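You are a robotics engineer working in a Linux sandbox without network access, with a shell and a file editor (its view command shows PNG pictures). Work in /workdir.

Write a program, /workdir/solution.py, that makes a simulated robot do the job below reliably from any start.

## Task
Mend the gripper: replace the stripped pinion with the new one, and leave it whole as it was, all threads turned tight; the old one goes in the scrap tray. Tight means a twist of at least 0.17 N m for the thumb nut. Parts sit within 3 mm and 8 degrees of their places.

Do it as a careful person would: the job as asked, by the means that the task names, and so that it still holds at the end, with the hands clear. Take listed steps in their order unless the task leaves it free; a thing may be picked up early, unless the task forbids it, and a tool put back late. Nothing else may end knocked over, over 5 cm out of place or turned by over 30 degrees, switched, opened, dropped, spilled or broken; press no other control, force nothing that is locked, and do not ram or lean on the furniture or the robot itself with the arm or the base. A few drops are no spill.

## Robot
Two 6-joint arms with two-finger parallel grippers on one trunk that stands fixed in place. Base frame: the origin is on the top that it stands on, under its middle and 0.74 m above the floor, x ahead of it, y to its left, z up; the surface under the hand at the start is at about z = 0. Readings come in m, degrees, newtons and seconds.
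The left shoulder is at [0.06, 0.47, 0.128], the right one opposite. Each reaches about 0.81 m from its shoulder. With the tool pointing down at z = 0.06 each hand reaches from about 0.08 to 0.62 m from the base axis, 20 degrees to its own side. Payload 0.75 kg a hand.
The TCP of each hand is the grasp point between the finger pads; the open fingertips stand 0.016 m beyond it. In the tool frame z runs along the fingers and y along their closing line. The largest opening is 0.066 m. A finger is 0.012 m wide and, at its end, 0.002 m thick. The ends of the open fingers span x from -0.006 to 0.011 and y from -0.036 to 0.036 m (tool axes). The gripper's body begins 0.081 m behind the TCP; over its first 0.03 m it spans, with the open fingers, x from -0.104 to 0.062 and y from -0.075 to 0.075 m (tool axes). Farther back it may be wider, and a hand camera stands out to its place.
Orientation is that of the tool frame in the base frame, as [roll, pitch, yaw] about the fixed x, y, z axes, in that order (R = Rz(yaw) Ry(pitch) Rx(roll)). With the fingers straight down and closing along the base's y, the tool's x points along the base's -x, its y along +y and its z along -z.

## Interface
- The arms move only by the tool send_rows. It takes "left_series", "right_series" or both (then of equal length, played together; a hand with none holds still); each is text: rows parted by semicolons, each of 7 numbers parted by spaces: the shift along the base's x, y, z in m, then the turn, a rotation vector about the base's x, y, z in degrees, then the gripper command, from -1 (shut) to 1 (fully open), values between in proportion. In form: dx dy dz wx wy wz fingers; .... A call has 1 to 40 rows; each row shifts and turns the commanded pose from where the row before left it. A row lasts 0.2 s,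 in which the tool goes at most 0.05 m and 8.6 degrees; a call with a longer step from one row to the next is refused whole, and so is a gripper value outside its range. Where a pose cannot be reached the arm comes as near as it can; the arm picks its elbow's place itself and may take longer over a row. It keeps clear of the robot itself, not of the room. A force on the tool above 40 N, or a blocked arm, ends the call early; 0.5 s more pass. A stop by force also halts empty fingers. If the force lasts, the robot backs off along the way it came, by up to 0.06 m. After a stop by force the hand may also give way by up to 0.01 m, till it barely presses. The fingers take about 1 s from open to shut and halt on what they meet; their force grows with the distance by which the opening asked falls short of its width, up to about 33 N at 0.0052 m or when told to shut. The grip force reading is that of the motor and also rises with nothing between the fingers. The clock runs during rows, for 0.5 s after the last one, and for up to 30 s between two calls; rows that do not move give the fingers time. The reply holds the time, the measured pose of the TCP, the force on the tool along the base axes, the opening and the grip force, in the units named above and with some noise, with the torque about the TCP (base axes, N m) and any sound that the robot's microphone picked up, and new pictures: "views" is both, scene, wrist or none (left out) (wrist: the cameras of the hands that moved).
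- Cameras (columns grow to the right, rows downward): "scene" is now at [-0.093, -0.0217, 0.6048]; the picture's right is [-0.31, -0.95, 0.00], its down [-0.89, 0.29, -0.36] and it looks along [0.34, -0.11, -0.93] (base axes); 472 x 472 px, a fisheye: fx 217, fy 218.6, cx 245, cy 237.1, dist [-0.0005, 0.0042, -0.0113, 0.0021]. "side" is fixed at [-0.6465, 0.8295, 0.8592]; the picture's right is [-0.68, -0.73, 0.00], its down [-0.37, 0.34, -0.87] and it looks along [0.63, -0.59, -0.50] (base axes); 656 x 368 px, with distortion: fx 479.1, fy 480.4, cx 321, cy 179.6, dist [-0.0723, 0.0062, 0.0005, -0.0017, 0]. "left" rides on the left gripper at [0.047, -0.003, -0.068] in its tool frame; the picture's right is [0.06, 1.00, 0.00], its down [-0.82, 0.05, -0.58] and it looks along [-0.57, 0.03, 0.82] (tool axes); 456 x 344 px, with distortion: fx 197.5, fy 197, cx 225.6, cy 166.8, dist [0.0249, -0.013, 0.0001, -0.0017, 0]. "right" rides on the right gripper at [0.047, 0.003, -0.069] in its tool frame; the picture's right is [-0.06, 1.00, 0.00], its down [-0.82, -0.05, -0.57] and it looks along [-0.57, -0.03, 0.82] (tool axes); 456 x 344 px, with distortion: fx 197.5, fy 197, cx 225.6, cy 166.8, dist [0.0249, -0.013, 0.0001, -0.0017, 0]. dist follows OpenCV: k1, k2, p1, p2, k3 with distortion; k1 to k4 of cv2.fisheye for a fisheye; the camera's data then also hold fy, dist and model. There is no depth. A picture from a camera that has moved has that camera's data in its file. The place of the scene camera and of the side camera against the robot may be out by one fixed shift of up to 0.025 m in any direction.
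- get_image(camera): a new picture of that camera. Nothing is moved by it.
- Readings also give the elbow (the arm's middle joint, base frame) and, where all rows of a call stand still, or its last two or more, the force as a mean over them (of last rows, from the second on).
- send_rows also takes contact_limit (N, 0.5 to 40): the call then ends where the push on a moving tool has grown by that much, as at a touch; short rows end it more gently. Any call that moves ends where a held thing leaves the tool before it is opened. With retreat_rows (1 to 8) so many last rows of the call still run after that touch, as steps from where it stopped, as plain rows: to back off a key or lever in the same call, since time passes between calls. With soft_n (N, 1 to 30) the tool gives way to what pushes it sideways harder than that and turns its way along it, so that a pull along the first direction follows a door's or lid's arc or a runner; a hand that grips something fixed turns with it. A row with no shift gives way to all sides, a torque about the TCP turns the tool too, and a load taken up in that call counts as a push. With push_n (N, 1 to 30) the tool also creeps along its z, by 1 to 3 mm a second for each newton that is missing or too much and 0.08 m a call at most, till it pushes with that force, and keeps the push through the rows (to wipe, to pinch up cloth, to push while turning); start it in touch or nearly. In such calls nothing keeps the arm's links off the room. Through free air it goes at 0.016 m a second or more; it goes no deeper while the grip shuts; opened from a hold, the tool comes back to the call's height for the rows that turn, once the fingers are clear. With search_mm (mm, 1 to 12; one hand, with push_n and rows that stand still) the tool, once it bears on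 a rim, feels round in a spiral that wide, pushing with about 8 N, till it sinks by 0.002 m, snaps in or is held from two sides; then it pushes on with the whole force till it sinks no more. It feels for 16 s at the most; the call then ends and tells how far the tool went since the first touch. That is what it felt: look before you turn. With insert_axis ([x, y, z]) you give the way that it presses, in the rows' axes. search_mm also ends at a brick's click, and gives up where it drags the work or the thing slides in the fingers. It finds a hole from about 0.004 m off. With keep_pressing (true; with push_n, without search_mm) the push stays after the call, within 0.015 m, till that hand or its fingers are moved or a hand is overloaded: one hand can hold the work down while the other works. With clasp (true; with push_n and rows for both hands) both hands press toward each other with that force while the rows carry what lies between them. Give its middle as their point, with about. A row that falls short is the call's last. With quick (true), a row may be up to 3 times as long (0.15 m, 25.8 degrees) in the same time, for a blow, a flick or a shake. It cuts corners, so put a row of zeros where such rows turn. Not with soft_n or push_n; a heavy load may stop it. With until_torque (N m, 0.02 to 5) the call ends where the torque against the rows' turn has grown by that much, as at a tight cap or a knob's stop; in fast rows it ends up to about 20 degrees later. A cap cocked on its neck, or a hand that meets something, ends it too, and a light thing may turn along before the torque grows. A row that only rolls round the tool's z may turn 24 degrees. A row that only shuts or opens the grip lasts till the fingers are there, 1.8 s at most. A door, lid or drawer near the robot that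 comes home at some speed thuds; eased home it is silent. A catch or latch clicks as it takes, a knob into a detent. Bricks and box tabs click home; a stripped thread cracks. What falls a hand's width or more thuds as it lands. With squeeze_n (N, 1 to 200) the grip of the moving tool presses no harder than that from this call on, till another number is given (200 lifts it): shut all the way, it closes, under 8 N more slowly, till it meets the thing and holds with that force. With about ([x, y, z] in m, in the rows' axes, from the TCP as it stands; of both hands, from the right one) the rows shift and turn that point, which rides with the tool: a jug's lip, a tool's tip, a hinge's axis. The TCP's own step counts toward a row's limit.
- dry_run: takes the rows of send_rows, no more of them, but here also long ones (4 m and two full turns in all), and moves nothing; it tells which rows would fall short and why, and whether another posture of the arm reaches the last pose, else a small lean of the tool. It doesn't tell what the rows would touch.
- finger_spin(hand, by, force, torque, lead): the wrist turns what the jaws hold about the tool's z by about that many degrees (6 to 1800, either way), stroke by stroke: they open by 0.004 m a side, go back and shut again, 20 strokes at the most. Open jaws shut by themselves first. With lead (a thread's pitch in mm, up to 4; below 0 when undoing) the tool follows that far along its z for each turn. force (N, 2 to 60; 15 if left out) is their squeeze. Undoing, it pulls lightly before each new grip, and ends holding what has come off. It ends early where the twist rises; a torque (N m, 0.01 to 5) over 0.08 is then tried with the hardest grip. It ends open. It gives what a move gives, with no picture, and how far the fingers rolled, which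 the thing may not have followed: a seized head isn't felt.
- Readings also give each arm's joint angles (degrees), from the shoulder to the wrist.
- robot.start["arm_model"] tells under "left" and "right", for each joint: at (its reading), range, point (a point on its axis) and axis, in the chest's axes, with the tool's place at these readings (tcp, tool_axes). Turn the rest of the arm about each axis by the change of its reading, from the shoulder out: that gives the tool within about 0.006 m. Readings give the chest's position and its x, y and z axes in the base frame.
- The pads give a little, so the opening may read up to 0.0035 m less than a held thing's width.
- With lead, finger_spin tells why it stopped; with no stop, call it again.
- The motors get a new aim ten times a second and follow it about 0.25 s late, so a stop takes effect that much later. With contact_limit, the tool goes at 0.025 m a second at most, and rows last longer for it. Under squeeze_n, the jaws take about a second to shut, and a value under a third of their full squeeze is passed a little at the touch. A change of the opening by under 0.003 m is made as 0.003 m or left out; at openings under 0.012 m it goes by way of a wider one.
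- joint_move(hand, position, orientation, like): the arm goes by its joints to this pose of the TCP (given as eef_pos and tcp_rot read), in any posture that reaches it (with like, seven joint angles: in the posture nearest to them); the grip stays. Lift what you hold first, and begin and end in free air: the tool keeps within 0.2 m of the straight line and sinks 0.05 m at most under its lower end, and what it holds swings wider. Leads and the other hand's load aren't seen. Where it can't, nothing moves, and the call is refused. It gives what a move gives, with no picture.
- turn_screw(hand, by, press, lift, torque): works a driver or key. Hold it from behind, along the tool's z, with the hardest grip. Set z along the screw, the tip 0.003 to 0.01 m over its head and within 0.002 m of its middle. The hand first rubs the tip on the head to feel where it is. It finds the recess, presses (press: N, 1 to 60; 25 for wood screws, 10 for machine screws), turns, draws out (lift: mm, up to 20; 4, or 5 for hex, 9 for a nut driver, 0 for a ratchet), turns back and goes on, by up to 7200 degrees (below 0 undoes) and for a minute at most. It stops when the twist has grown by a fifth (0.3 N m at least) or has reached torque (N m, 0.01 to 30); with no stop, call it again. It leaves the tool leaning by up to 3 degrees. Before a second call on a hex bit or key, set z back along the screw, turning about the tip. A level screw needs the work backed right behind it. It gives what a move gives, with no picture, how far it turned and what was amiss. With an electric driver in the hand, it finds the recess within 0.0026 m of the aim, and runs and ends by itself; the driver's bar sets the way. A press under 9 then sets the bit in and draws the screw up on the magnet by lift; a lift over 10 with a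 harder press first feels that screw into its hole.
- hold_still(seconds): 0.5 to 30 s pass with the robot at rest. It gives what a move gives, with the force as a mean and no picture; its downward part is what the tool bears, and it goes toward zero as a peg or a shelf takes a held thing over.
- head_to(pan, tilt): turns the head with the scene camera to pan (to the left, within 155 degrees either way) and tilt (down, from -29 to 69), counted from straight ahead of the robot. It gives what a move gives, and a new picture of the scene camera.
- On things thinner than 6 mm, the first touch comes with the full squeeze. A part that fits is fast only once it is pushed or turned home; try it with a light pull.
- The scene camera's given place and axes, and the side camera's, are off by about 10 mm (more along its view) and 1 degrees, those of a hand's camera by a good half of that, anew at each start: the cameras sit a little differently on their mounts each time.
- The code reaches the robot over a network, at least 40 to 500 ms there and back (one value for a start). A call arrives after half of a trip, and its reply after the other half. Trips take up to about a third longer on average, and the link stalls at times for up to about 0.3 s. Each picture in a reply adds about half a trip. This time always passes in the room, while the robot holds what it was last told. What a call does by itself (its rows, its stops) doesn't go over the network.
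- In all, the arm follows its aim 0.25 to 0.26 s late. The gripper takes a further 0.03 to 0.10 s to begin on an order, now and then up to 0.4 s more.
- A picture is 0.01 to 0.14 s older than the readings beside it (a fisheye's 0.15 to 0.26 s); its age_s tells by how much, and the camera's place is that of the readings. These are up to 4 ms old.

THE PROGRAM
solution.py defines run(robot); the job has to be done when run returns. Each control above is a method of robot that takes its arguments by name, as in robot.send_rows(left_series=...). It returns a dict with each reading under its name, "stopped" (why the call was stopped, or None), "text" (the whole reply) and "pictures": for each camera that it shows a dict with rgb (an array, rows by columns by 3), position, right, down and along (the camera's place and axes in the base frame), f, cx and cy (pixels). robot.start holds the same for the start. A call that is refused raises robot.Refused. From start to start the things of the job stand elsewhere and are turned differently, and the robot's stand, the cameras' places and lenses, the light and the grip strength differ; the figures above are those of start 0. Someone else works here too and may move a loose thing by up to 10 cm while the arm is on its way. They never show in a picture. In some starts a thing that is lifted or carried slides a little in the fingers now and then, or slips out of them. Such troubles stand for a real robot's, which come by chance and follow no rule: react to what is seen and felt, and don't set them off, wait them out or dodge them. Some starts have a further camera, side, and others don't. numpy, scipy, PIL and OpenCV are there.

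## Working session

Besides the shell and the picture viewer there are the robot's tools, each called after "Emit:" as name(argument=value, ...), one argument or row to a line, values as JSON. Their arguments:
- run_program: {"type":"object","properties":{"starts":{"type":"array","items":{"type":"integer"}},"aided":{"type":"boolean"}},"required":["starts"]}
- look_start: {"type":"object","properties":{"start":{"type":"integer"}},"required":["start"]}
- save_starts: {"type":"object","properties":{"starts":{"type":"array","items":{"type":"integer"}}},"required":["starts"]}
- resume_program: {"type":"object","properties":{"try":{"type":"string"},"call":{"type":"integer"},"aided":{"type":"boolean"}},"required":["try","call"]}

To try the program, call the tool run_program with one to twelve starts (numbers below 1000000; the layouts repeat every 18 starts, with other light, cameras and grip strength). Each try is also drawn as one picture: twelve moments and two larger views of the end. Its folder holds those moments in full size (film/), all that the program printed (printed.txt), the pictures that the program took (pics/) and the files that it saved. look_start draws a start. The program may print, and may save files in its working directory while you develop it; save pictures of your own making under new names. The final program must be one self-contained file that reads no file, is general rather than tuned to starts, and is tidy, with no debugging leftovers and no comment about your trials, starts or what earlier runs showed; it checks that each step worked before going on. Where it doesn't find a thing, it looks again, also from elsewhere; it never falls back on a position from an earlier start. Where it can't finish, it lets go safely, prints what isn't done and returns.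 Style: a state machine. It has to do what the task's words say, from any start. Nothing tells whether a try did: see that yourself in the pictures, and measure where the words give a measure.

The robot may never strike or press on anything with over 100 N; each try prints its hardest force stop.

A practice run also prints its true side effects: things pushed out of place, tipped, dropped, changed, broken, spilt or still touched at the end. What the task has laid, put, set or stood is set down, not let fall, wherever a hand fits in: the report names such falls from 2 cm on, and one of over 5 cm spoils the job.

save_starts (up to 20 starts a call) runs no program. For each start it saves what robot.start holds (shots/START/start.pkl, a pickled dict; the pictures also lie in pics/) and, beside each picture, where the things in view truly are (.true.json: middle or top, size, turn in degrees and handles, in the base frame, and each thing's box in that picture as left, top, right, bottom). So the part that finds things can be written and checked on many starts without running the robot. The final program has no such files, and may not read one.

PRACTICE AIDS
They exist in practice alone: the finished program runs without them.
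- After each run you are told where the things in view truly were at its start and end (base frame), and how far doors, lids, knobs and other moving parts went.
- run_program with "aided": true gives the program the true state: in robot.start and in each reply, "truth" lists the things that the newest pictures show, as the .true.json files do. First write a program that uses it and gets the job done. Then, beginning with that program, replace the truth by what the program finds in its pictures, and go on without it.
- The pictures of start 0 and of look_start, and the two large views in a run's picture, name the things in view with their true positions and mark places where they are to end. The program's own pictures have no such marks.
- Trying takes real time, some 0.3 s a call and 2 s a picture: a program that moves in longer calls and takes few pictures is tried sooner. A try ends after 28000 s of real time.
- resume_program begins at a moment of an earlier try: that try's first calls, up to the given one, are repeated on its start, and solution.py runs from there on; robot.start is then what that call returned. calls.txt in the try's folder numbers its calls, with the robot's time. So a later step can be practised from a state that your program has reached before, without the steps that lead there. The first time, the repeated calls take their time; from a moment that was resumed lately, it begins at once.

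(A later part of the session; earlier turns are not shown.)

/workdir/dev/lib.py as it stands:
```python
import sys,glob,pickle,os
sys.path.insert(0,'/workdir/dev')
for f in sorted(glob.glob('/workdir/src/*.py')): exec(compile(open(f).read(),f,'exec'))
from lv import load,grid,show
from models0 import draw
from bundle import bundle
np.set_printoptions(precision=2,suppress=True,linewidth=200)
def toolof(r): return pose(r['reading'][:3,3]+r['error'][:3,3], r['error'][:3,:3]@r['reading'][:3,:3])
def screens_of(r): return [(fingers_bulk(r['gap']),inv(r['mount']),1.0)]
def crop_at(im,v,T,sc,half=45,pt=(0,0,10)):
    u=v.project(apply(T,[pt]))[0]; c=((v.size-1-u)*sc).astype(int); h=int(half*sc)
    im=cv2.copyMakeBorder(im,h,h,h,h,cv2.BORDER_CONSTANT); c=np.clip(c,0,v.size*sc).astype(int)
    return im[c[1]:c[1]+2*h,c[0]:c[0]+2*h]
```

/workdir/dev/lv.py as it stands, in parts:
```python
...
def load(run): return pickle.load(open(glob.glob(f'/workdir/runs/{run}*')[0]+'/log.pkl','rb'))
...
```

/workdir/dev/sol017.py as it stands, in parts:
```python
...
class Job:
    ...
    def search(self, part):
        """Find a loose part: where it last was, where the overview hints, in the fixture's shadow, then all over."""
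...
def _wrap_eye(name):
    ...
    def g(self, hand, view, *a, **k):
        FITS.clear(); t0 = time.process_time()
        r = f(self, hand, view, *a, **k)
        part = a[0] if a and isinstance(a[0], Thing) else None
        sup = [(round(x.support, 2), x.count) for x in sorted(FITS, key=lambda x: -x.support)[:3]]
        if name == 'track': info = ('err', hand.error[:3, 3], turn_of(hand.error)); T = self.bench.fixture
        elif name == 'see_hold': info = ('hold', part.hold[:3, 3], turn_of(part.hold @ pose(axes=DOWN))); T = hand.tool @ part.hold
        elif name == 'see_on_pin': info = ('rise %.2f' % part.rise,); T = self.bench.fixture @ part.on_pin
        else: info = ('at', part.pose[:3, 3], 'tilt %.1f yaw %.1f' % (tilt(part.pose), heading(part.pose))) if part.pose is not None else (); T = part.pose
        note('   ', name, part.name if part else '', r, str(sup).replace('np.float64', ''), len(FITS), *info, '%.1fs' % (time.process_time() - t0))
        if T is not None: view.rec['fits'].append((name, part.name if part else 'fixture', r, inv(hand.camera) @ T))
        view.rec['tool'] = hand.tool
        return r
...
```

View /tmp/m.png

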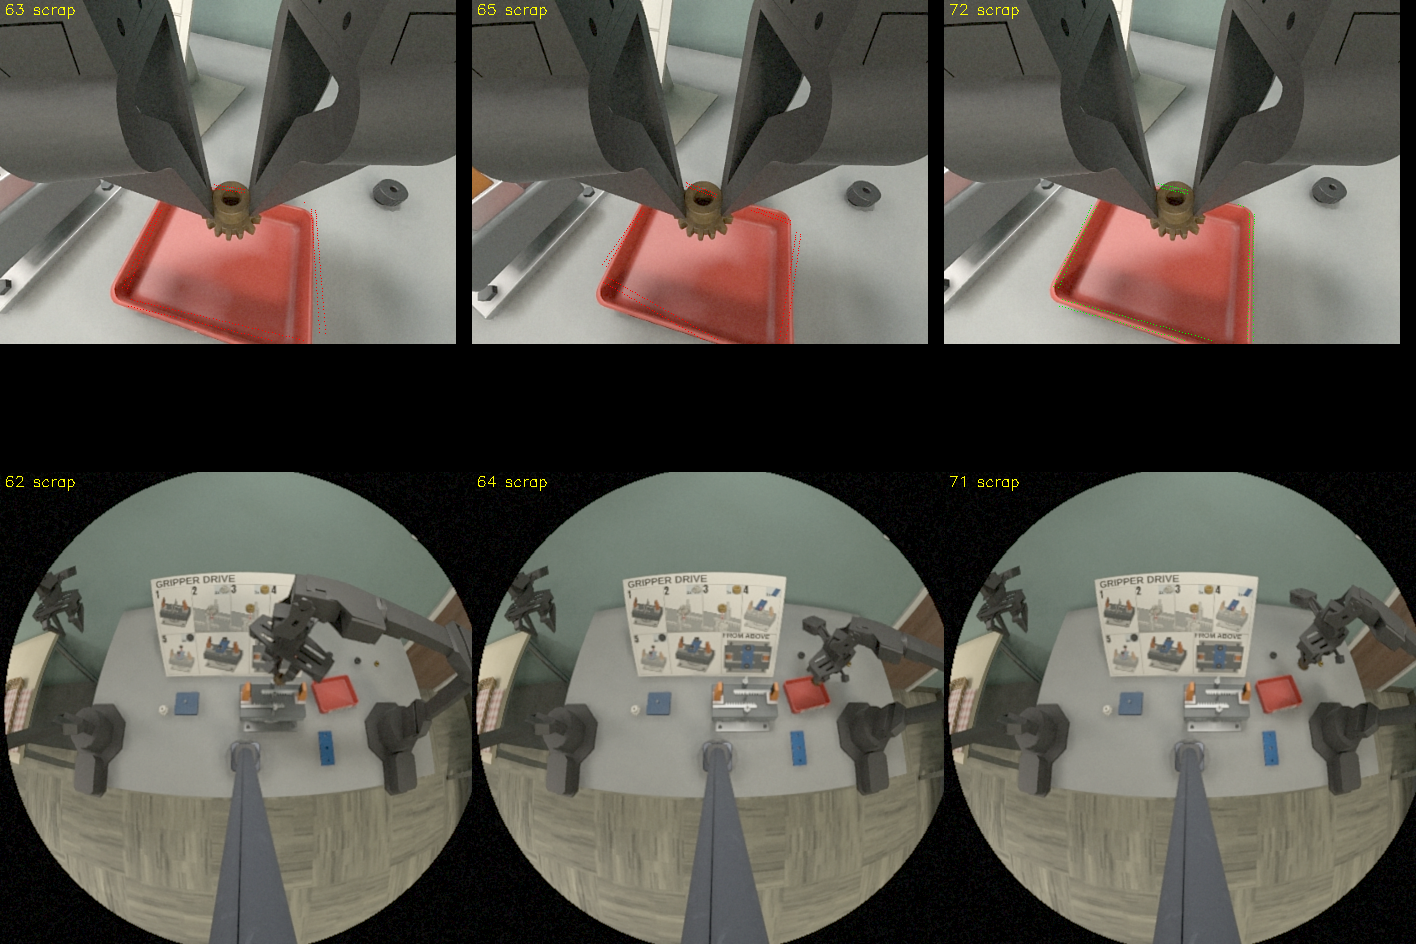

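```bash
cd /workdir; for r in 016_start7 008_start13; do n=$(grep -n "left the tool" runs/$r/log.txt | head -1 | cut -d: -f1); echo == $r; sed -n "$((n-7)),$((n+12))p" runs/$r/log.txt | cut -c1-250 | sed 's/np.float64//g'; done
```

```text
== 016_start7
    truth [('new pinio', [140, 30, 84], -167.0, 0), ('bridge pl', [140, 30, 110], -90.0, 0), ('thumb nut', [269, -202, 10], -43.0, 0), ('thumb nut', [176, 30, 130], -177.0, 0), ('stripped ', [119, -186, 14], -50.0, 0)]
    track  True [((0.78), 867)] 1 err [ 1.5   0.7  -1.56] [-0.04 -0.58  1.25] 0.1s
    see_hold far thumb nut True [((0.85), 99)] 1 hold [ 1.78  0.14 23.65] [ -1.52  -0.28 -88.78] 0.0s
STATE 34 screw far thumb nut seat t 1483.5 calls 742
    t 1486.9 r p [179.4  16.9 143.5] r [-3.2  2.4 96.7] gap 17.5 gf 32.4 F [-4.0, -17.7, 11.2] tw -0.45 q5 -18.9 
    t 1489.3 r p [170.7  19.5 143.1] r [-2.8  1.6 53.4] gap 17.6 gf 32.8 F [-9.7, -30.4, 3.5] tw -0.05 q5 25.2 
    t 1491.6 r p [166.2  27.5 143. ] r [-1.2  0.5  9.2] gap 17.6 gf 33.2 F [-14.2, -32.8, -8.9] tw -0.04 q5 69.8 
    t 1493.8 r p [161.5  36.7 143. ] r [  0.7   0.8 -34.8] gap 0.0 gf 25.5 F [0.9, 7.3, 2.9] tw -0.01 q5 114.3 stopped in row 6 (right hand): the held thing left the tool; the commanded pose is now the measured one
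TROUBLE screw Trouble('the right arm was stopped: stopped in row 6 (right hand): the held thing left the tool; the commanded pose is now the measured one')
== 008_start13
STROKE 13 rise 0.19999999999998863
    t 174.8 r p [227.3 -18.4 143.3] r [   0.5    0.1 -113.9] gap 22.7 gf 33.6 F [6.6, 17.3, 0.6] T [-0.4, 0.07, 0.01] q5 -175.3 
  look 6 right t 174.8
[{'name': 'thumb nut', 'centre': [0.154, -0.02, 0.124], 'size': [0.025, 0.024, 0.02], 'yaw': -90.0, 'tilt': 0, 'foot_top_z': [0.114, 0.134]}, {'name': 'thumb nut', 'centre': [0.226, -0.02, 0.125], 'size': [0.025, 0.024, 0.02], 'yaw': -113.0, 'tilt': 
    t 177.2 r p [226.5 -20.  147.4] r [  -0.1   -0.3 -113.8] gap 22.7 gf 32.9 F [-5.7, -17.2, -31.8] T [0.48, -0.21, 0.0] q5 -175.3 
  look 7 right t 177.2
track sup 0.68 n 897 spread [0.04 0.04 0.04 0.04 0.06 0.06] err [-1.39  3.13 -2.24] [-0.28 -1.72  2.16]
    t 180.2 r p [225.2 -19.5 159. ] r [   0.    -0.4 -113.8] gap 0.0 gf 26.1 F [-2.6, -9.6, -4.3] T [0.33, -0.14, -0.01] q5 -175.2 stopped in row 7 (right hand): the held thing left the tool; the commanded pose is now the measured one
  look 8 right t 180.2
track sup 0.70 n 727 spread [0.05 0.05 0.05 0.06 0.07 0.08] err [-1.34  3.09 -2.31] [-0.39 -1.73  2.12]
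    t 185.8 r p [225.5 -19.4 200.6] r [  -0.4   -0.1 -113.7] gap 0.0 gf 25.6 F [-9.3, -21.5, -9.3] T [0.31, -0.22, -0.01] q5 -175.2 
  look 9 right t 185.8
track sup 0.75 n 877 spread [0.05 0.06 0.05 0.1  0.11 0.1 ] err [-1.28  3.41 -2.2 ] [-0.46 -1.69  1.87]
```

```bash
cd /workdir; for p in "105 984" "110 627" "110 1037"; do set -- $p; echo == $p; sed -n "$(($2-22)),$(($2+1))p" runs/017_start$1/log.txt | grep -v "^    t \|  look" | cut -c1-270 | sed 's/np.float64//g'; done
```

```text
== 105 984
    truth [('new pinio', [140, -70, 84], -65.0, 0), ('brass bus', [140, -70, 100], -113.0, 0), ('bridge pl', [282, -420, 4], -88.0, 0), ('thumb nut', [262, -300, 10], -49.0, 0), ('thumb nut', [189, -246, 10], 158.0, 0), ('stripped ', [40, -233, 14], -48.0, 0)]
    track  True [((0.69), 1017), ((0.39), 503), ((0.31), 495)] 3 err [-0.54 -2.36 -6.64] [-2.   -3.89  3.29] 0.3s
    see_on_pin bush True [((0.77), 113), ((0.77), 113), ((0.76), 111)] 3 rise -0.91 0.0s
STATE 37 pick_up bridge plate seat t 1173.8 calls 638
    truth [('new pinio', [140, -70, 84], -65.0, 0), ('bridge pl', [282, -420, 4], -88.0, 0), ('thumb nut', [262, -300, 10], -49.0, 0), ('thumb nut', [189, -246, 10], 158.0, 0), ('stripped ', [40, -233, 14], -48.0, 0)]
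    see_again bridge plate True [((0.97), 265)] 1 at [ 292.7  -411.69   -5.1 ] tilt 4.3 yaw 2.8 0.0s
    truth [('new pinio', [140, -70, 84], -65.0, 0), ('bridge pl', [282, -420, 4], -88.0, 0), ('thumb nut', [262, -300, 10], -49.0, 0), ('thumb nut', [189, -246, 10], 158.0, 0), ('stripped ', [40, -233, 14], -48.0, 0)]
    see_again bridge plate True [((0.98), 235)] 1 at [ 287.12 -415.63   -5.38] tilt 3.9 yaw 2.1 0.0s
    truth [('new pinio', [140, -70, 84], -65.0, 0), ('bridge pl', [281, -342, 4], -91.0, 0), ('thumb nut', [262, -300, 10], -49.0, 0), ('thumb nut', [189, -246, 10], 158.0, 0), ('stripped ', [40, -233, 14], -48.0, 0)]
    see_again bridge plate False [((0.0), 0)] 1 at [ 287.12 -415.63   -5.38] tilt 3.9 yaw 2.1 0.0s
TROUBLE pick_up Trouble("the bridge plate isn't where it was")
STATE 38 recover bridge plate seat t 1191.9 calls 649
== 110 627
    truth [('new pinio', [291, 56, 17], 42.0, 34), ('bridge pl', [350, -266, 4], -122.0, 0), ('thumb nut', [218, -247, 10], 7.0, 0), ('thumb nut', [256, -186, 10], -1.0, 0), ('stripped ', [104, -173, 14], -51.0, 0)]
    track  True [((0.76), 243)] 1 err [-5.72 -7.3  -1.52] [-0.19 -1.58  0.17] 0.0s
    see_again new pinion False [((0.21), 101)] 1 at [284.74  75.67   7.81] tilt 32.9 yaw -151.1 0.1s
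    spot new pinion True [((0.69), 330), ((0.69), 329), ((0.69), 326)] 54 at [285.13  48.05   6.92] tilt 30.6 yaw 89.1 2.0s
    truth [('new pinio', [291, 56, 17], 42.0, 34), ('bridge pl', [350, -266, 4], -122.0, 0), ('thumb nut', [218, -247, 10], 7.0, 0), ('thumb nut', [256, -186, 10], -1.0, 0), ('stripped ', [104, -173, 14], -51.0, 0)]
    track  True [((0.81), 232)] 1 err [-4.02  5.74  3.2 ] [-1.63  3.05  3.45] 0.0s
    see_again new pinion False [((0.11), 51)] 1 at [281.79  52.7    6.91] tilt 30.8 yaw 89.8 0.0s
TROUBLE pick_up Trouble("the new pinion isn't where it was")
STATE 25 recover new pinion seat t 831.3 calls 438
== 110 1037
    truth [('new pinio', [190, -20, 84], 64.0, 0), ('bridge pl', [191, -19, 110], -90.0, 0), ('thumb nut', [218, -247, 10], 7.0, 0), ('thumb nut', [256, -186, 10], -1.0, 0), ('stripped ', [104, -173, 14], -51.0, 0)]
    track  True [((0.66), 731), ((0.26), 287), ((0.26), 282)] 3 err [-1.11  1.35  2.9 ] [-1.54  2.98  2.55] 0.3s
    see_on_pin bridge plate True [((0.85), 197), ((0.85), 197), ((0.85), 196)] 3 rise 0.14 0.1s
STATE 46 pick_up far thumb nut seat t 1262.5 calls 694
    truth [('new pinio', [190, -20, 84], 64.0, 0), ('bridge pl', [191, -19, 110], -90.0, 0), ('thumb nut', [218, -247, 10], 7.0, 0), ('thumb nut', [256, -186, 10], -1.0, 0), ('stripped ', [104, -173, 14], -51.0, 0)]
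    see_again far thumb nut True [((1.0), 144)] 1 at [ 256.33 -177.42    0.96] tilt 5.7 yaw 90.0 0.0s
    truth [('new pinio', [190, -20, 84], 64.0, 0), ('bridge pl', [191, -19, 110], -90.0, 0), ('thumb nut', [218, -247, 10], 7.0, 0), ('thumb nut', [256, -186, 10], -1.0, 0), ('stripped ', [104, -173, 14], -51.0, 0)]
    see_again far thumb nut True [((0.85), 126)] 1 at [ 253.27 -175.39    2.59] tilt 4.8 yaw 90.0 0.0s
    truth [('new pinio', [190, -20, 84], 64.0, 0), ('bridge pl', [191, -19, 110], -90.0, 0), ('thumb nut', [218, -247, 10], 7.0, 0), ('thumb nut', [311, -177, 10], -2.0, 0), ('stripped ', [104, -173, 14], -51.0, 0)]
    see_again far thumb nut False [((0.0), 0)] 1 at [ 253.27 -175.39    2.59] tilt 4.8 yaw 90.0 0.0s
TROUBLE pick_up Trouble("the far thumb nut isn't where it was")
STATE 47 recover far thumb nut seat t 1276.6 calls 704
```

```bash
cd /workdir; grep -n "^STATE" runs/017_start110/log.txt | tail -14; awk 'NR>=1560 && NR<=1807' runs/017_start110/log.txt | grep -v "truth\|  look" | sed 's/np.float64//g' | awk '/^    t /{printf "%s/%s ", $(NF-2), $NF; for(i=1;i<=NF;i++) if($i=="gap") printf "(%s) ", $(i+1); next} {print ""; print substr($0,1,130)}' | head -70
```

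```text
1381:STATE 55 release far thumb nut seat t 1760.9 calls 960
1390:STATE 56 pick_up near thumb nut seat t 1769.0 calls 965
1419:STATE 57 lift near thumb nut seat t 1795.2 calls 983
1423:STATE 58 carry near thumb nut seat t 1800.6 calls 986
1427:STATE 59 fit near thumb nut seat t 1800.6 calls 987
1458:STATE 60 screw near thumb nut seat t 1830.2 calls 1005
1609:STATE 61 tighten near thumb nut seat t 2050.5 calls 1122
1808:STATE 62 recover near thumb nut seat t 2335.3 calls 1301
1813:STATE 63 locate near thumb nut seat t 2342.6 calls 1305
1821:STATE 64 take_off near thumb nut seat t 2348.5 calls 1309
1835:STATE 65 screw near thumb nut seat t 2356.5 calls 1316
1847:STATE 66 tighten near thumb nut seat t 2371.2 calls 1324
1858:STATE 67 release near thumb nut seat t 2381.1 calls 1331
1867:STATE 68 finish   t 2389.0 calls 1336
-0.02/162.7 (34.0) -0.05/-17.8 (34.0) 
    track  True [((0.57), 525), ((0.25), 228), ((0.22), 198)] 3 err [-0.58  1.43  3.29] [-2.63  2.91  2.32] 0.3s

    see_on_pin near thumb nut True [((0.65), 112), ((0.65), 112), ((0.65), 112)] 3 rise 2.65 0.0s
-0.03/-18.3 (34.0) 0.02/-17.9 (22.8) 0.06/17.9 (22.8) 0.07/54.2 (22.8) 0.07/90.0 (22.8) 0.06/126.0 (22.8) 0.02/162.0 (22.8) -0.02/162.0 (22.8) -0.01/162.0 (33.7) -0.03/-17.9 (33.7) 
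    track  True [((0.53), 491), ((0.24), 222), ((0.22), 200)] 3 err [-0.43  0.99  3.2 ] [-2.33  2.95  2.48] 0.3s

    see_on_pin near thumb nut True [((0.67), 115), ((0.67), 115), ((0.67), 115)] 3 rise 1.40 0.0s
0.04/-17.9 (22.8) 0.09/18.0 (22.8) 0.06/54.2 (22.8) 0.07/90.2 (22.8) 0.10/126.3 (22.8) 0.07/162.0 (22.8) -0.02/162.3 (22.8) 0.01/162.3 (33.7) -0.03/-17.9 (33.7) 
    track  True [((0.61), 577), ((0.26), 248), ((0.25), 240)] 3 err [-0.52  1.23  3.25] [-2.62  2.82  2.32] 0.3s

    see_on_pin near thumb nut True [((0.7), 121), ((0.7), 120), ((0.69), 119)] 3 rise 1.88 0.0s
0.00/-17.9 (22.8) 0.04/18.4 (22.8) 0.02/54.6 (22.8) 0.06/90.1 (22.8) 0.06/126.2 (22.8) 0.09/162.3 (22.8) -0.00/162.3 (22.8) -0.03/162.3 (33.7) -0.06/-17.5 (33.7) 
    track  True [((0.55), 518), ((0.25), 246), ((0.24), 223)] 3 err [-0.74  1.31  3.09] [-2.47  2.78  2.31] 0.3s

    see_on_pin near thumb nut True [((0.68), 117), ((0.67), 116), ((0.67), 116)] 3 rise 1.26 0.0s
0.03/-17.8 (33.7) 0.01/-17.9 (22.8) 0.16/-3.4 (22.8) 
STATE 61 tighten near thumb nut seat t 2050.5 calls 1122
0.02/-3.4 (22.8) 0.00/-3.4 (33.7) 0.01/26.5 (33.7) 
    track  True [((0.62), 908), ((0.27), 375), ((0.27), 383)] 3 err [-0.28  1.2   2.98] [-2.26  2.92  2.44] 0.3s

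    see_on_pin near thumb nut True [((0.68), 117), ((0.67), 116), ((0.67), 115)] 3 rise 0.49 0.0s
-0.02/26.5 (23.2) 0.04/29.4 (23.2) 0.01/32.2 (23.2) 0.05/35.2 (23.2) 0.06/38.4 (23.1) 0.01/41.4 (23.1) 0.03/44.4 (23.1) 0.06/47.6 (23.2) 0.01/50.7 (23.2) -0.00/53.6 (23.1) 0.03/56.6 (23.1) 0.02/59.7 (23.1) 0.04/62.4 (23.1) -0.02/65.5 (23.1) -0.02/68.5 (23.1) 0.00/71.5 (23.0) 0.04/74.5 (23.0) 0.03/77.6 (23.0) 0.07/80.7 (23.0) 0.05/83.7 (23.0) 0.09/86.8 (23.0) 0.05/89.4 (23.0) 0.06/92.5 (23.0) 0.05/95.4 (23.0) 0.10/98.4 (23.0) 0.05/101.6 (23.0) 0.09/104.4 (23.0) 0.07/107.4 (23.0) 0.06/110.1 (23.0) 0.05/113.7 (23.0) -0.02/113.7 (23.0) -0.01/113.7 (33.9) -0.02/26.5 (33.9) 
    track  True [((0.66), 962), ((0.3), 436), ((0.27), 392)] 3 err [-0.06  1.4   2.95] [-2.34  2.96  2.4 ] 0.3s

    see_on_pin near thumb nut True [((0.64), 109), ((0.64), 109), ((0.63), 108)] 3 rise 0.44 0.0s
-0.06/26.6 (33.9) -0.03/27.1 (33.9) 0.03/27.0 (33.9) -0.02/27.0 (33.9) -0.02/27.2 (23.8) 0.01/30.1 (23.8) 0.08/33.1 (23.8) 0.06/36.0 (23.8) 0.04/39.0 (23.8) 0.07/42.2 (23.8) 0.08/45.1 (23.8) 0.02/48.1 (23.8) 0.03/51.2 (23.8) 0.06/54.3 (23.8) 0.03/57.1 (23.8) 0.06/60.1 (23.8) 0.05/63.3 (23.8) 0.03/66.2 (23.8) 0.06/69.1 (23.8) 0.04/72.0 (23.8) 0.01/75.3 (23.8) 0.05/78.5 (23.8) 0.04/81.4 (23.8) 0.03/84.6 (23.8) 0.07/87.4 (23.8) 0.08/90.5 (23.8) 0.03/93.3 (23.8) 0.02/96.5 (23.8) 0.04/99.5 (23.8) 0.07/102.4 (23.8) 0.04/105.4 (23.8) 0.02/108.3 (23.8) 0.05/111.3 (23.8) 0.05/114.2 (23.8) -0.01/114.5 (23.8) -0.04/114.5 (33.7) -0.01/26.9 (33.7) 
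    track  True [((0.66), 954), ((0.3), 418), ((0.3), 428)] 3 err [-0.24  1.45  3.22] [-2.48  2.94  2.16] 0.3s

    see_on_pin near thumb nut True [((0.77), 133), ((0.77), 132), ((0.76), 130)] 3 rise 0.33 0.0s
0.01/27.0 (33.7) -0.02/26.6 (33.7) 0.01/26.6 (33.7) -0.00/26.7 (23.4) 0.08/29.4 (23.4) 0.07/32.6 (23.4) 0.10/35.7 (23.4) 0.12/38.5 (23.4) 0.09/41.5 (23.2) 0.07/44.4 (23.2) 0.11/47.7 (23.2) 0.02/50.8 (23.2) 0.02/54.0 (23.2) 0.09/56.9 (23.2) 0.11/59.8 (23.2) 0.08/62.7 (23.2) 0.10/65.6 (23.2) 0.08/68.9 (23.2) 0.08/71.8 (23.2) 0.05/75.0 (23.2) 0.04/77.8 (23.2) 0.05/80.7 (23.2) 0.07/83.8 (23.2) 0.05/86.7 (23.2) 0.07/89.8 (23.2) 0.10/92.8 (23.2) 0.10/95.7 (23.2) 0.07/98.7 (23.2) 0.05/102.1 (23.2) 0.10/105.0 (23.2) 0.09/107.7 (23.2) 0.06/111.2 (23.2) 0.11/114.1 (23.2) -0.01/114.1 (23.2) 0.01/114.2 (34.2) -0.04/27.2 (34.2) 
    track  True [((0.66), 971), ((0.3), 452), ((0.3), 427)] 3 err [-0.28  1.67  3.37] [-2.5   3.    2.25] 0.3s

    see_on_pin near thumb nut True [((0.74), 127), ((0.72), 123), ((0.71), 122)] 3 rise 0.24 0.0s
-0.03/27.1 (23.4) 0.12/29.7 (23.4) 0.07/32.7 (23.4) 0.08/35.6 (23.4) 0.08/39.0 (23.4) 0.07/41.8 (23.4) 0.10/44.8 (23.4) 0.06/47.6 (23.4) 0.05/51.1 (23.4) 0.04/54.0 (23.4) 0.09/56.9 (23.4) 0.08/59.9 (23.4) 0.04/62.7 (23.4) -0.02/66.4 (23.4) 0.08/69.0 (23.4) 0.04/72.1 (23.4) 0.06/74.8 (23.4) 0.05/78.4 (23.4) -0.01/81.2 (23.4) 0.04/84.2 (23.2) 0.03/87.4 (23.2) 0.10/90.1 (23.2) 0.03/93.5 (23.2) 0.02/96.3 (23.1) 0.01/99.3 (23.0) 0.06/102.3 (23.0) 0.07/105.2 (23.0) 0.03/108.6 (23.0) 0.05/111.4 (23.0) 0.05/114.3 (23.0) 0.04/114.5 (23.0) -0.00/114.5 (34.0) -0.00/27.5 (34.0) 
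    track  True [((0.65), 960), ((0.31), 463), ((0.29), 411)] 3 err [0.02 1.12 2.97] [-2.4   2.96  2.29] 0.3s

    see_on_pin near thumb nut True [((0.73), 124), ((0.72), 123), ((0.7), 120)] 3 rise -0.36 0.1s
-0.02/27.0 (34.0) -0.03/26.7 (34.0) -0.01/26.8 (34.0) -0.00/26.8 (23.8) 0.12/29.5 (23.8) 0.10/32.9 (23.8) 0.10/35.4 (23.8) 0.10/38.7 (23.8) 0.12/41.4 (23.8) 0.18/44.6 (23.8) 0.18/47.6 (23.8) 0.20/50.5 (23.8) 0.22/53.3 (23.8) 0.26/56.0 (23.8) 0.31/59.1 (23.8) 0.26/62.1 (23.8) 0.29/65.2 (23.8) 0.23/68.0 (23.8) 0.22/71.2 (23.7) 0.22/74.6 (23.4) 0.01/78.1 (23.0) -0.06/78.2 (23.0) 0.06/78.2 (34.0) -0.05/26.8 (34.0) 
    track  True [((0.66), 943), ((0.29), 408), ((0.28), 412)] 3 err [-0.3   1.43  3.13] [-2.38  2.96  2.29] 0.3s

    see_on_pin near thumb nut True [((0.74), 127), ((0.73), 126), ((0.73), 126)] 3 rise -0.40 0.0s
-0.01/26.8 (23.8) 0.31/29.0 (23.8) 0.25/32.0 (23.8) 0.24/35.2 (23.7) 0.22/38.4 (23.7) 0.07/41.7 (23.1) 0.16/44.6 (23.0) 
TROUBLE tighten Trouble("the near thumb nut doesn't get tight")
```

```bash
cd /workdir; grep -il "crack" runs/*/*.txt | head; grep -h "heard" runs/*/log.txt | sort | uniq -c; ls runs/017_start110; cat runs/017_start110/calls.txt | tail -3; python3 - <<'E'
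import re,glob
for f in sorted(glob.glob('/workdir/runs/01[67]_start*/log.txt')):
    L=open(f).read().split('\n'); out=[]
    for i,l in enumerate(L):
        if l.startswith('STATE') and 'release' in l and 'nut' in l:
            tw=[(float(re.search(r'tw (-?[\d.]+)',x).group(1)),float(re.search(r'gap ([\d.]+)',x).group(1))) for x in L[i-7:i] if x.startswith('    t ')]
            out.append(' '.join('%.2f'%a for a,b in tw)+' g%.1f'%tw[-1][1])
    print(f[14:26],' | '.join(out))
E
```

```text
      1       TEXT heard: thud
calls.txt
film
film.png
log.pkl
log.txt
pics
printed.txt
snaps.pkl
solution.py
1338 2393.2 s send_rows
1339 2395.1 s send_rows
1340 2397.1 s send_rows
016_start0/l 
016_start13/ 
016_start16/ 
016_start5/l -0.03 0.21 0.20 0.25 0.32 0.28 0.33 g22.8
016_start7/l 
016_start9/l 
017_start100 0.00 0.02 0.34 0.36 g23.5 | 0.01 0.30 0.31 g23.8
017_start101 -0.03 0.00 0.02 0.21 0.29 0.32 0.32 g23.8 | -0.03 -0.04 0.22 0.25 0.26 0.36 0.33 g22.9
017_start102 -0.02 0.02 -0.03 0.22 0.26 0.31 0.36 g23.7 | 0.18 0.20 0.27 0.28 0.28 0.33 0.39 g23.0
017_start103 0.15 0.25 0.28 0.29 0.28 0.40 0.41 g22.9 | -0.07 0.16 0.24 0.25 0.27 0.34 0.33 g23.4
017_start104 -0.01 0.22 0.26 0.23 0.25 0.32 0.34 g23.8 | 0.18 0.23 0.22 0.26 0.28 0.35 0.32 g22.7
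017_start105 0.19 0.20 0.25 0.28 0.27 0.33 0.35 g22.8 | 0.03 0.35 0.38 g23.0
017_start106 0.06 0.27 0.28 0.28 0.35 0.34 g23.8 | -0.05 0.03 0.23 0.30 0.31 g23.8
017_start107 
017_start108 -0.04 0.14 0.16 0.24 0.19 0.27 0.35 g22.7 | 0.03 0.05 0.21 0.21 0.29 0.31 g23.8
017_start109 0.05 0.26 0.27 0.32 0.36 g23.8 | 0.00 -0.04 0.25 0.30 0.34 g23.8
017_start110 0.18 0.18 0.21 0.27 0.26 0.30 0.34 g22.8 | 0.12 0.43 0.44 g23.4
017_start111 -0.04 -0.00 0.25 0.27 0.28 0.34 0.35 g23.5 | -0.03 0.12 0.22 0.33 0.31 g22.8
```

```bash
cd /workdir; cat dev/exp4.py; ls runs/018_start100; head -30 runs/018_start100/log.txt | cut -c1-200; sed -n 1,12p runs/018_start100/calls.txt
```

```text
import pickle
np.set_printoptions(precision=2, suppress=True, linewidth=200)
def run(robot):
    rec = []
    h = Hand(robot, "right"); h.sync()
    def go(q, n=5, rest=3, tag=''):
        q0 = h.solve(h.aim, h.joints); aim = h.aim; steps = []
        for s in np.arange(1, n + 1) / n:
            new = h.forward(q0 + s * (q - q0))[0]; steps.append(difference(aim, new)); aim = new
        h.send(steps + [np.zeros(6)] * rest)
        note(tag)
    def note(tag):
        rec.append((tag, h.reply['t'], h.solve(h.aim, h.joints), h.joints.copy(), h.reply['right_wrist_force'], h.reading[:3, 3].copy()))
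    for place in ((150, 0, 215), (220, -280, 120)):
        h.move(pose((*place[:2], 230), DOWN)); h.move(pose(place, DOWN))
        q = h.solve(h.aim, h.joints); A = np.array([1.5, -2.5, -2, 2, 2, 2])
        for k in range(2):
            go(q + A, tag='up'); h.send([np.zeros(6)] * 3); note('wait'); h.send([np.zeros(6)] * 15); note('wait')
            go(q - A, tag='down'); h.send([np.zeros(6)] * 3); note('wait'); h.send([np.zeros(6)] * 15); note('wait')
        for s in np.r_[np.linspace(-1, 0.6, 9)[1:], np.linspace(0.6, -1, 9)[1:]]:
            go(q + s * A, n=2, tag='step')
    pickle.dump(rec, open('rec.pkl', 'wb'))
calls.txt
film
film.png
pics
printed.txt
solution.py
1 0.1 s get_image
2 1.1 s joint_move
3 3.3 s send_rows
4 5.6 s send_rows
5 7.9 s send_rows
6 9.5 s send_rowshead: cannot open 'runs/018_start100/log.txt' for reading: No such file or directory
```

```bash
cd /workdir; ls runs/018_start100/* runs/018_start101; cat runs/018_start100/printed.txt | tail -5; python3 - <<'E'
import pickle,glob,numpy as np
np.set_printoptions(precision=2, suppress=True, linewidth=200)
for f in sorted(glob.glob('/workdir/runs/018_*/rec.pkl'))[:1]:
    print(f)
    for tag,t,a,j,F,p in pickle.load(open(f,'rb')): print(tag,'%.1f'%t,a-j,p)
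E
```

```text
runs/018_start100/calls.txt
runs/018_start100/film.png
runs/018_start100/printed.txt
runs/018_start100/solution.py

runs/018_start100/film:
00_0s.png
01_0s.png
02_0s.png
03_6s.png
04_6s.png
05_6s.png
06_6s.png
07_6s.png
08_6s.png
09_10s.png
10_10s.png
11_10s.png

runs/018_start100/pics:
000_left.json
000_left.png
000_right.json
000_right.png
000_scene.json
000_scene.png
000_side.json
000_side.png
001_right.json
001_right.png

runs/018_start101:
calls.txt
film
film.png
pics
printed.txt
rec.pkl
solution.py
    self.send(batch)
    ~~~~~~~~~^^^^^^^
  File "solution.py", line 628, in send
    raise Trouble(f"the {self.side} arm was stopped: {self.stopped}")
<run_path>.Trouble: the right arm was stopped: stopped in row 5 (right hand): the force on the tool passed its limit at 40 N (the readings are from after the stop) (hand on the other arm); the commanded pose is now the measured one
/workdir/runs/018_start101/rec.pkl
up 10.8 [-0.05 -2.39 -0.91  0.28  0.22 -0.15] [130.6  -2.  237.2]
wait 12.3 [-0.09 -2.3  -0.92  0.36  0.25 -0.06] [130.6  -2.1 237.9]
wait 16.2 [-0.12 -2.13 -0.85  0.31  0.31 -0.11] [130.2  -2.  239.7]
down 18.8 [-0.17 -0.33  0.02 -0.33 -0.09 -0.31] [167.4   0.2 196.8]
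wait 20.3 [-0.17 -0.39  0.02 -0.31 -0.13 -0.3 ] [167.5   0.1 196.3]
wait 24.2 [-0.09 -0.45 -0.04 -0.39 -0.13 -0.34] [167.8  -0.1 195.5]
up 26.7 [ 0.19 -2.56 -0.93  0.2   0.19  0.19] [132.4  -2.1 235.7]
wait 28.2 [ 0.19 -2.57 -0.75  0.18  0.11  0.17] [132.3  -1.9 236.6]
wait 32.1 [ 0.18 -2.39 -0.65  0.13  0.13  0.26] [132.1  -1.9 238.6]
down 34.7 [-0.14 -0.65  0.37 -0.21 -0.19 -0.27] [168.3   1.1 195.9]
wait 36.2 [-0.14 -0.74  0.45 -0.19 -0.28 -0.26] [168.4   1.1 195.6]
wait 40.1 [-0.08 -0.79  0.39 -0.17 -0.27 -0.21] [168.9   0.9 194.9]
step 42.0 [-0.05 -1.29 -0.04  0.23  0.15 -0.08] [166.7   1.4 194.7]
step 44.0 [ 0.13 -1.73 -0.44  0.1   0.07  0.16] [163.5   0.3 195.2]
step 45.9 [ 0.15 -2.23 -0.73  0.1   0.26  0.25] [159.8   0.7 195.8]
step 47.8 [ 0.23 -2.65 -0.44 -0.   -0.2   0.4 ] [156.1   0.4 200. ]
step 49.7 [ 0.07 -2.69 -0.54  0.27  0.03  0.43] [151.8   0.9 205.4]
step 51.6 [ 0.06 -2.48 -0.8   0.13  0.18 -0.04] [147.2   0.3 212.1]
step 53.5 [ 0.2  -2.67 -0.8  -0.15  0.26  0.09] [143.4   0.5 216.8]
step 55.4 [ 0.15 -2.46 -1.01  0.14  0.35  0.11] [139.9  -0.6 223.7]
step 57.3 [-0.02 -1.87 -0.65 -0.29  0.11 -0.16] [140.9  -0.5 224.2]
step 59.2 [-0.1  -1.36 -0.22 -0.33 -0.07 -0.28] [144.1  -0.2 224.4]
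step 61.2 [-0.12 -0.88  0.13 -0.18 -0.1  -0.31] [148.5   0.2 224. ]
step 63.1 [-0.13 -0.65 -0.1  -0.18 -0.14 -0.27] [152.2  -0.5 218.5]
step 65.0 [-0.04 -0.35 -0.08 -0.24 -0.09 -0.24] [156.7  -0.6 214.9]
step 67.0 [-0.06 -0.24  0.13 -0.39 -0.17 -0.34] [160.1  -0.1 210.7]
step 68.9 [-0.23 -0.58  0.27 -0.04 -0.11 -0.05] [164.1   1.1 202.3]
step 70.8 [-0.23 -0.22 -0.14 -0.08  0.23 -0.05] [167.9   0.6 196.9]
up 83.9 [ 0.06 -1.36 -0.86  0.14  0.18  0.16] [ 212.1 -272.4  132.4]
wait 85.4 [-0.   -1.37 -0.69  0.14  0.02  0.09] [ 212.1 -272.   133.2]
wait 89.3 [-0.05 -1.25 -0.6   0.18  0.09  0.04] [ 212.5 -271.4  134.2]
down 91.8 [-0.06 -0.02  0.16  0.02 -0.25 -0.2 ] [ 228.1 -292.1  102.2]
wait 93.3 [-0.05  0.01  0.05  0.02 -0.16 -0.19] [ 227.9 -292.4  101.8]
wait 97.2 [ 0.06 -0.03 -0.07  0.02 -0.15 -0.08] [ 227.8 -293.2  101.1]
up 99.7 [ 0.24 -1.41 -0.93 -0.01  0.3   0.39] [ 212.4 -272.5  131.9]
wait 101.2 [ 0.19 -1.38 -0.85  0.01  0.34  0.33] [ 212.6 -272.   132.4]
wait 105.1 [ 0.17 -1.35 -0.7   0.03  0.29  0.31] [ 213.  -271.5  133.3]
down 107.6 [-0.21  0.14  0.06 -0.04 -0.09 -0.12] [ 227.5 -291.5  102.4]
wait 109.1 [-0.26  0.12 -0.01  0.03 -0.08 -0.2 ] [ 227.3 -291.8  102. ]
wait 113.0 [-0.18  0.16 -0.15  0.03 -0.11 -0.12] [ 226.9 -292.7  101.5]
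step 114.9 [ 0.06 -0.44 -0.48  0.16  0.11 -0.15] [ 225.9 -292.2  101.4]
step 116.8 [ 0.01 -0.91 -0.66  0.14  0.05 -0.01] [ 223.6 -290.5  102.6]
step 118.8 [ 0.14 -1.36 -0.76  0.06  0.12  0.42] [ 222.3 -288.6  104.2]
step 120.8 [ 0.12 -1.58 -0.8  -0.09  0.26  0.23] [ 220.8 -285.6  107.1]
step 122.7 [ 0.11 -1.44 -0.7   0.2   0.23  0.34] [ 220.5 -283.3  112.2]
step 124.6 [-0.06 -1.55 -0.68  0.    0.3   0.09] [ 218.3 -279.8  115.9]
step 126.5 [-0.1  -1.43 -0.75 -0.02  0.21  0.  ] [ 216.3 -277.8  120.2]
step 128.4 [ 0.1  -1.54 -0.77 -0.12  0.1   0.26] [ 214.9 -276.2  123.8]
step 130.3 [-0.07 -0.93 -0.29 -0.23  0.13 -0.11] [ 217.3 -275.7  124.6]
step 132.2 [-0.19 -0.44  0.02 -0.07  0.13 -0.02] [ 219.9 -276.7  124.1]
step 134.1 [-0.22 -0.12  0.17 -0.18 -0.01 -0.36] [ 221.2 -278.4  122.1]
step 136.0 [-0.13  0.01 -0.1  -0.01  0.17 -0.08] [ 222.8 -282.   117.2]
step 137.9 [-0.26  0.17 -0.11 -0.2   0.14 -0.39] [ 223.2 -283.7  113.8]
step 139.8 [-0.24  0.23 -0.29 -0.08  0.25 -0.19] [ 224.4 -286.9  109.1]
step 141.7 [-0.11  0.17 -0.23 -0.03  0.31 -0.36] [ 226.5 -289.5  105.1]
step 143.6 [-0.16 -0.13  0.04 -0.2   0.07 -0.  ] [ 227.5 -291.1  101.1]
```

```bash
cd /workdir; awk 'NR>=606 && NR<=660' runs/017_start107/log.txt | grep -v "^    t " | cut -c1-200 | sed 's/np.float64//g' | head -30
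```

```text
  look 61 right t 930.1
    truth [('new pinio', [284, 333, 10], -128.0, 0), ('bridge pl', [190, 30, 110], -90.0, 0), ('thumb nut', [178, -10, 88], 134.0, 159), ('thumb nut', [137, -121, 10], -86.0, 0)]
    track  True [((0.49), 576), ((0.49), 576), ((0.28), 298)] 57 err [ 0.03 -1.17 -1.33] [-0.18 -3.32  2.89] 6.3s
    see_on_pin near thumb nut False [((0.14), 24), ((0.09), 15), ((0.09), 15)] 3 rise 5.12 0.1s
TROUBLE unscrew Trouble("the near thumb nut isn't on its stud")
STATE 13 recover near thumb nut loose t 930.1 calls 433
STATE 14 locate near thumb nut loose t 942.3 calls 436
  look 62 right t 949.9
    truth [('new pinio', [284, 333, 10], -128.0, 0), ('bridge pl', [190, 30, 110], -90.0, 0), ('thumb nut', [178, -10, 88], 134.0, 159), ('thumb nut', [137, -121, 10], -86.0, 0)]
    track  True [((0.7), 898)] 1 err [ 1.54 -1.02 -0.85] [-0.01 -2.37  2.24] 0.1s
    see_on_pin near thumb nut False [((0.07), 12), ((0.04), 7), ((0.02), 4)] 5 rise 5.12 0.1s
STATE 15 pick_up near thumb nut loose t 949.9 calls 440
  look 63 right t 953.1
    truth [('new pinio', [284, 333, 10], -128.0, 0), ('bridge pl', [190, 30, 110], -90.0, 0), ('thumb nut', [178, -10, 88], 134.0, 159), ('thumb nut', [137, -121, 10], -86.0, 0)]
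    track  True [((0.7), 944)] 1 err [ 1.38 -0.82 -0.66] [-0.03 -2.58  2.11] 0.1s
    spot near thumb nut False [((0.19), 41), ((0.18), 31), ((0.16), 34)] 9 at [154.08  26.66 114.  ] tilt 0.0 yaw -0.1 0.2s
  look 64 scene
  look 65 right t 966.1
    truth [('new pinio', [284, 333, 10], -128.0, 0), ('bridge pl', [190, 30, 110], -90.0, 0), ('thumb nut', [178, -10, 88], 134.0, 159), ('thumb nut', [137, -121, 10], -86.0, 0)]
    spot near thumb nut False [((0.17), 29), ((0.17), 29), ((0.16), 29)] 36 at [154.08  26.66 114.  ] tilt 0.0 yaw -0.1 0.7s
  look 66 right t 974.7
    truth [('new pinio', [284, 333, 10], -128.0, 0), ('bridge pl', [190, 30, 110], -90.0, 0), ('thumb nut', [178, -10, 88], 134.0, 159), ('thumb nut', [137, -121, 10], -86.0, 0)]
    track  False [(0.0, 0), (0.0, 0)] 2 err [ 1.38 -0.82 -0.66] [-0.03 -2.58  2.11] 0.0s
    spot near thumb nut False [((0.2), 35), ((0.19), 33), ((0.18), 32)] 36 at [154.08  26.66 114.  ] tilt 0.0 yaw -0.1 0.7s
```

```bash
cd /workdir; OPENBLAS_NUM_THREADS=1 python3 dev/ov.py 017_start107 2 1.6 0 62 63
```

```text
(no output)
```

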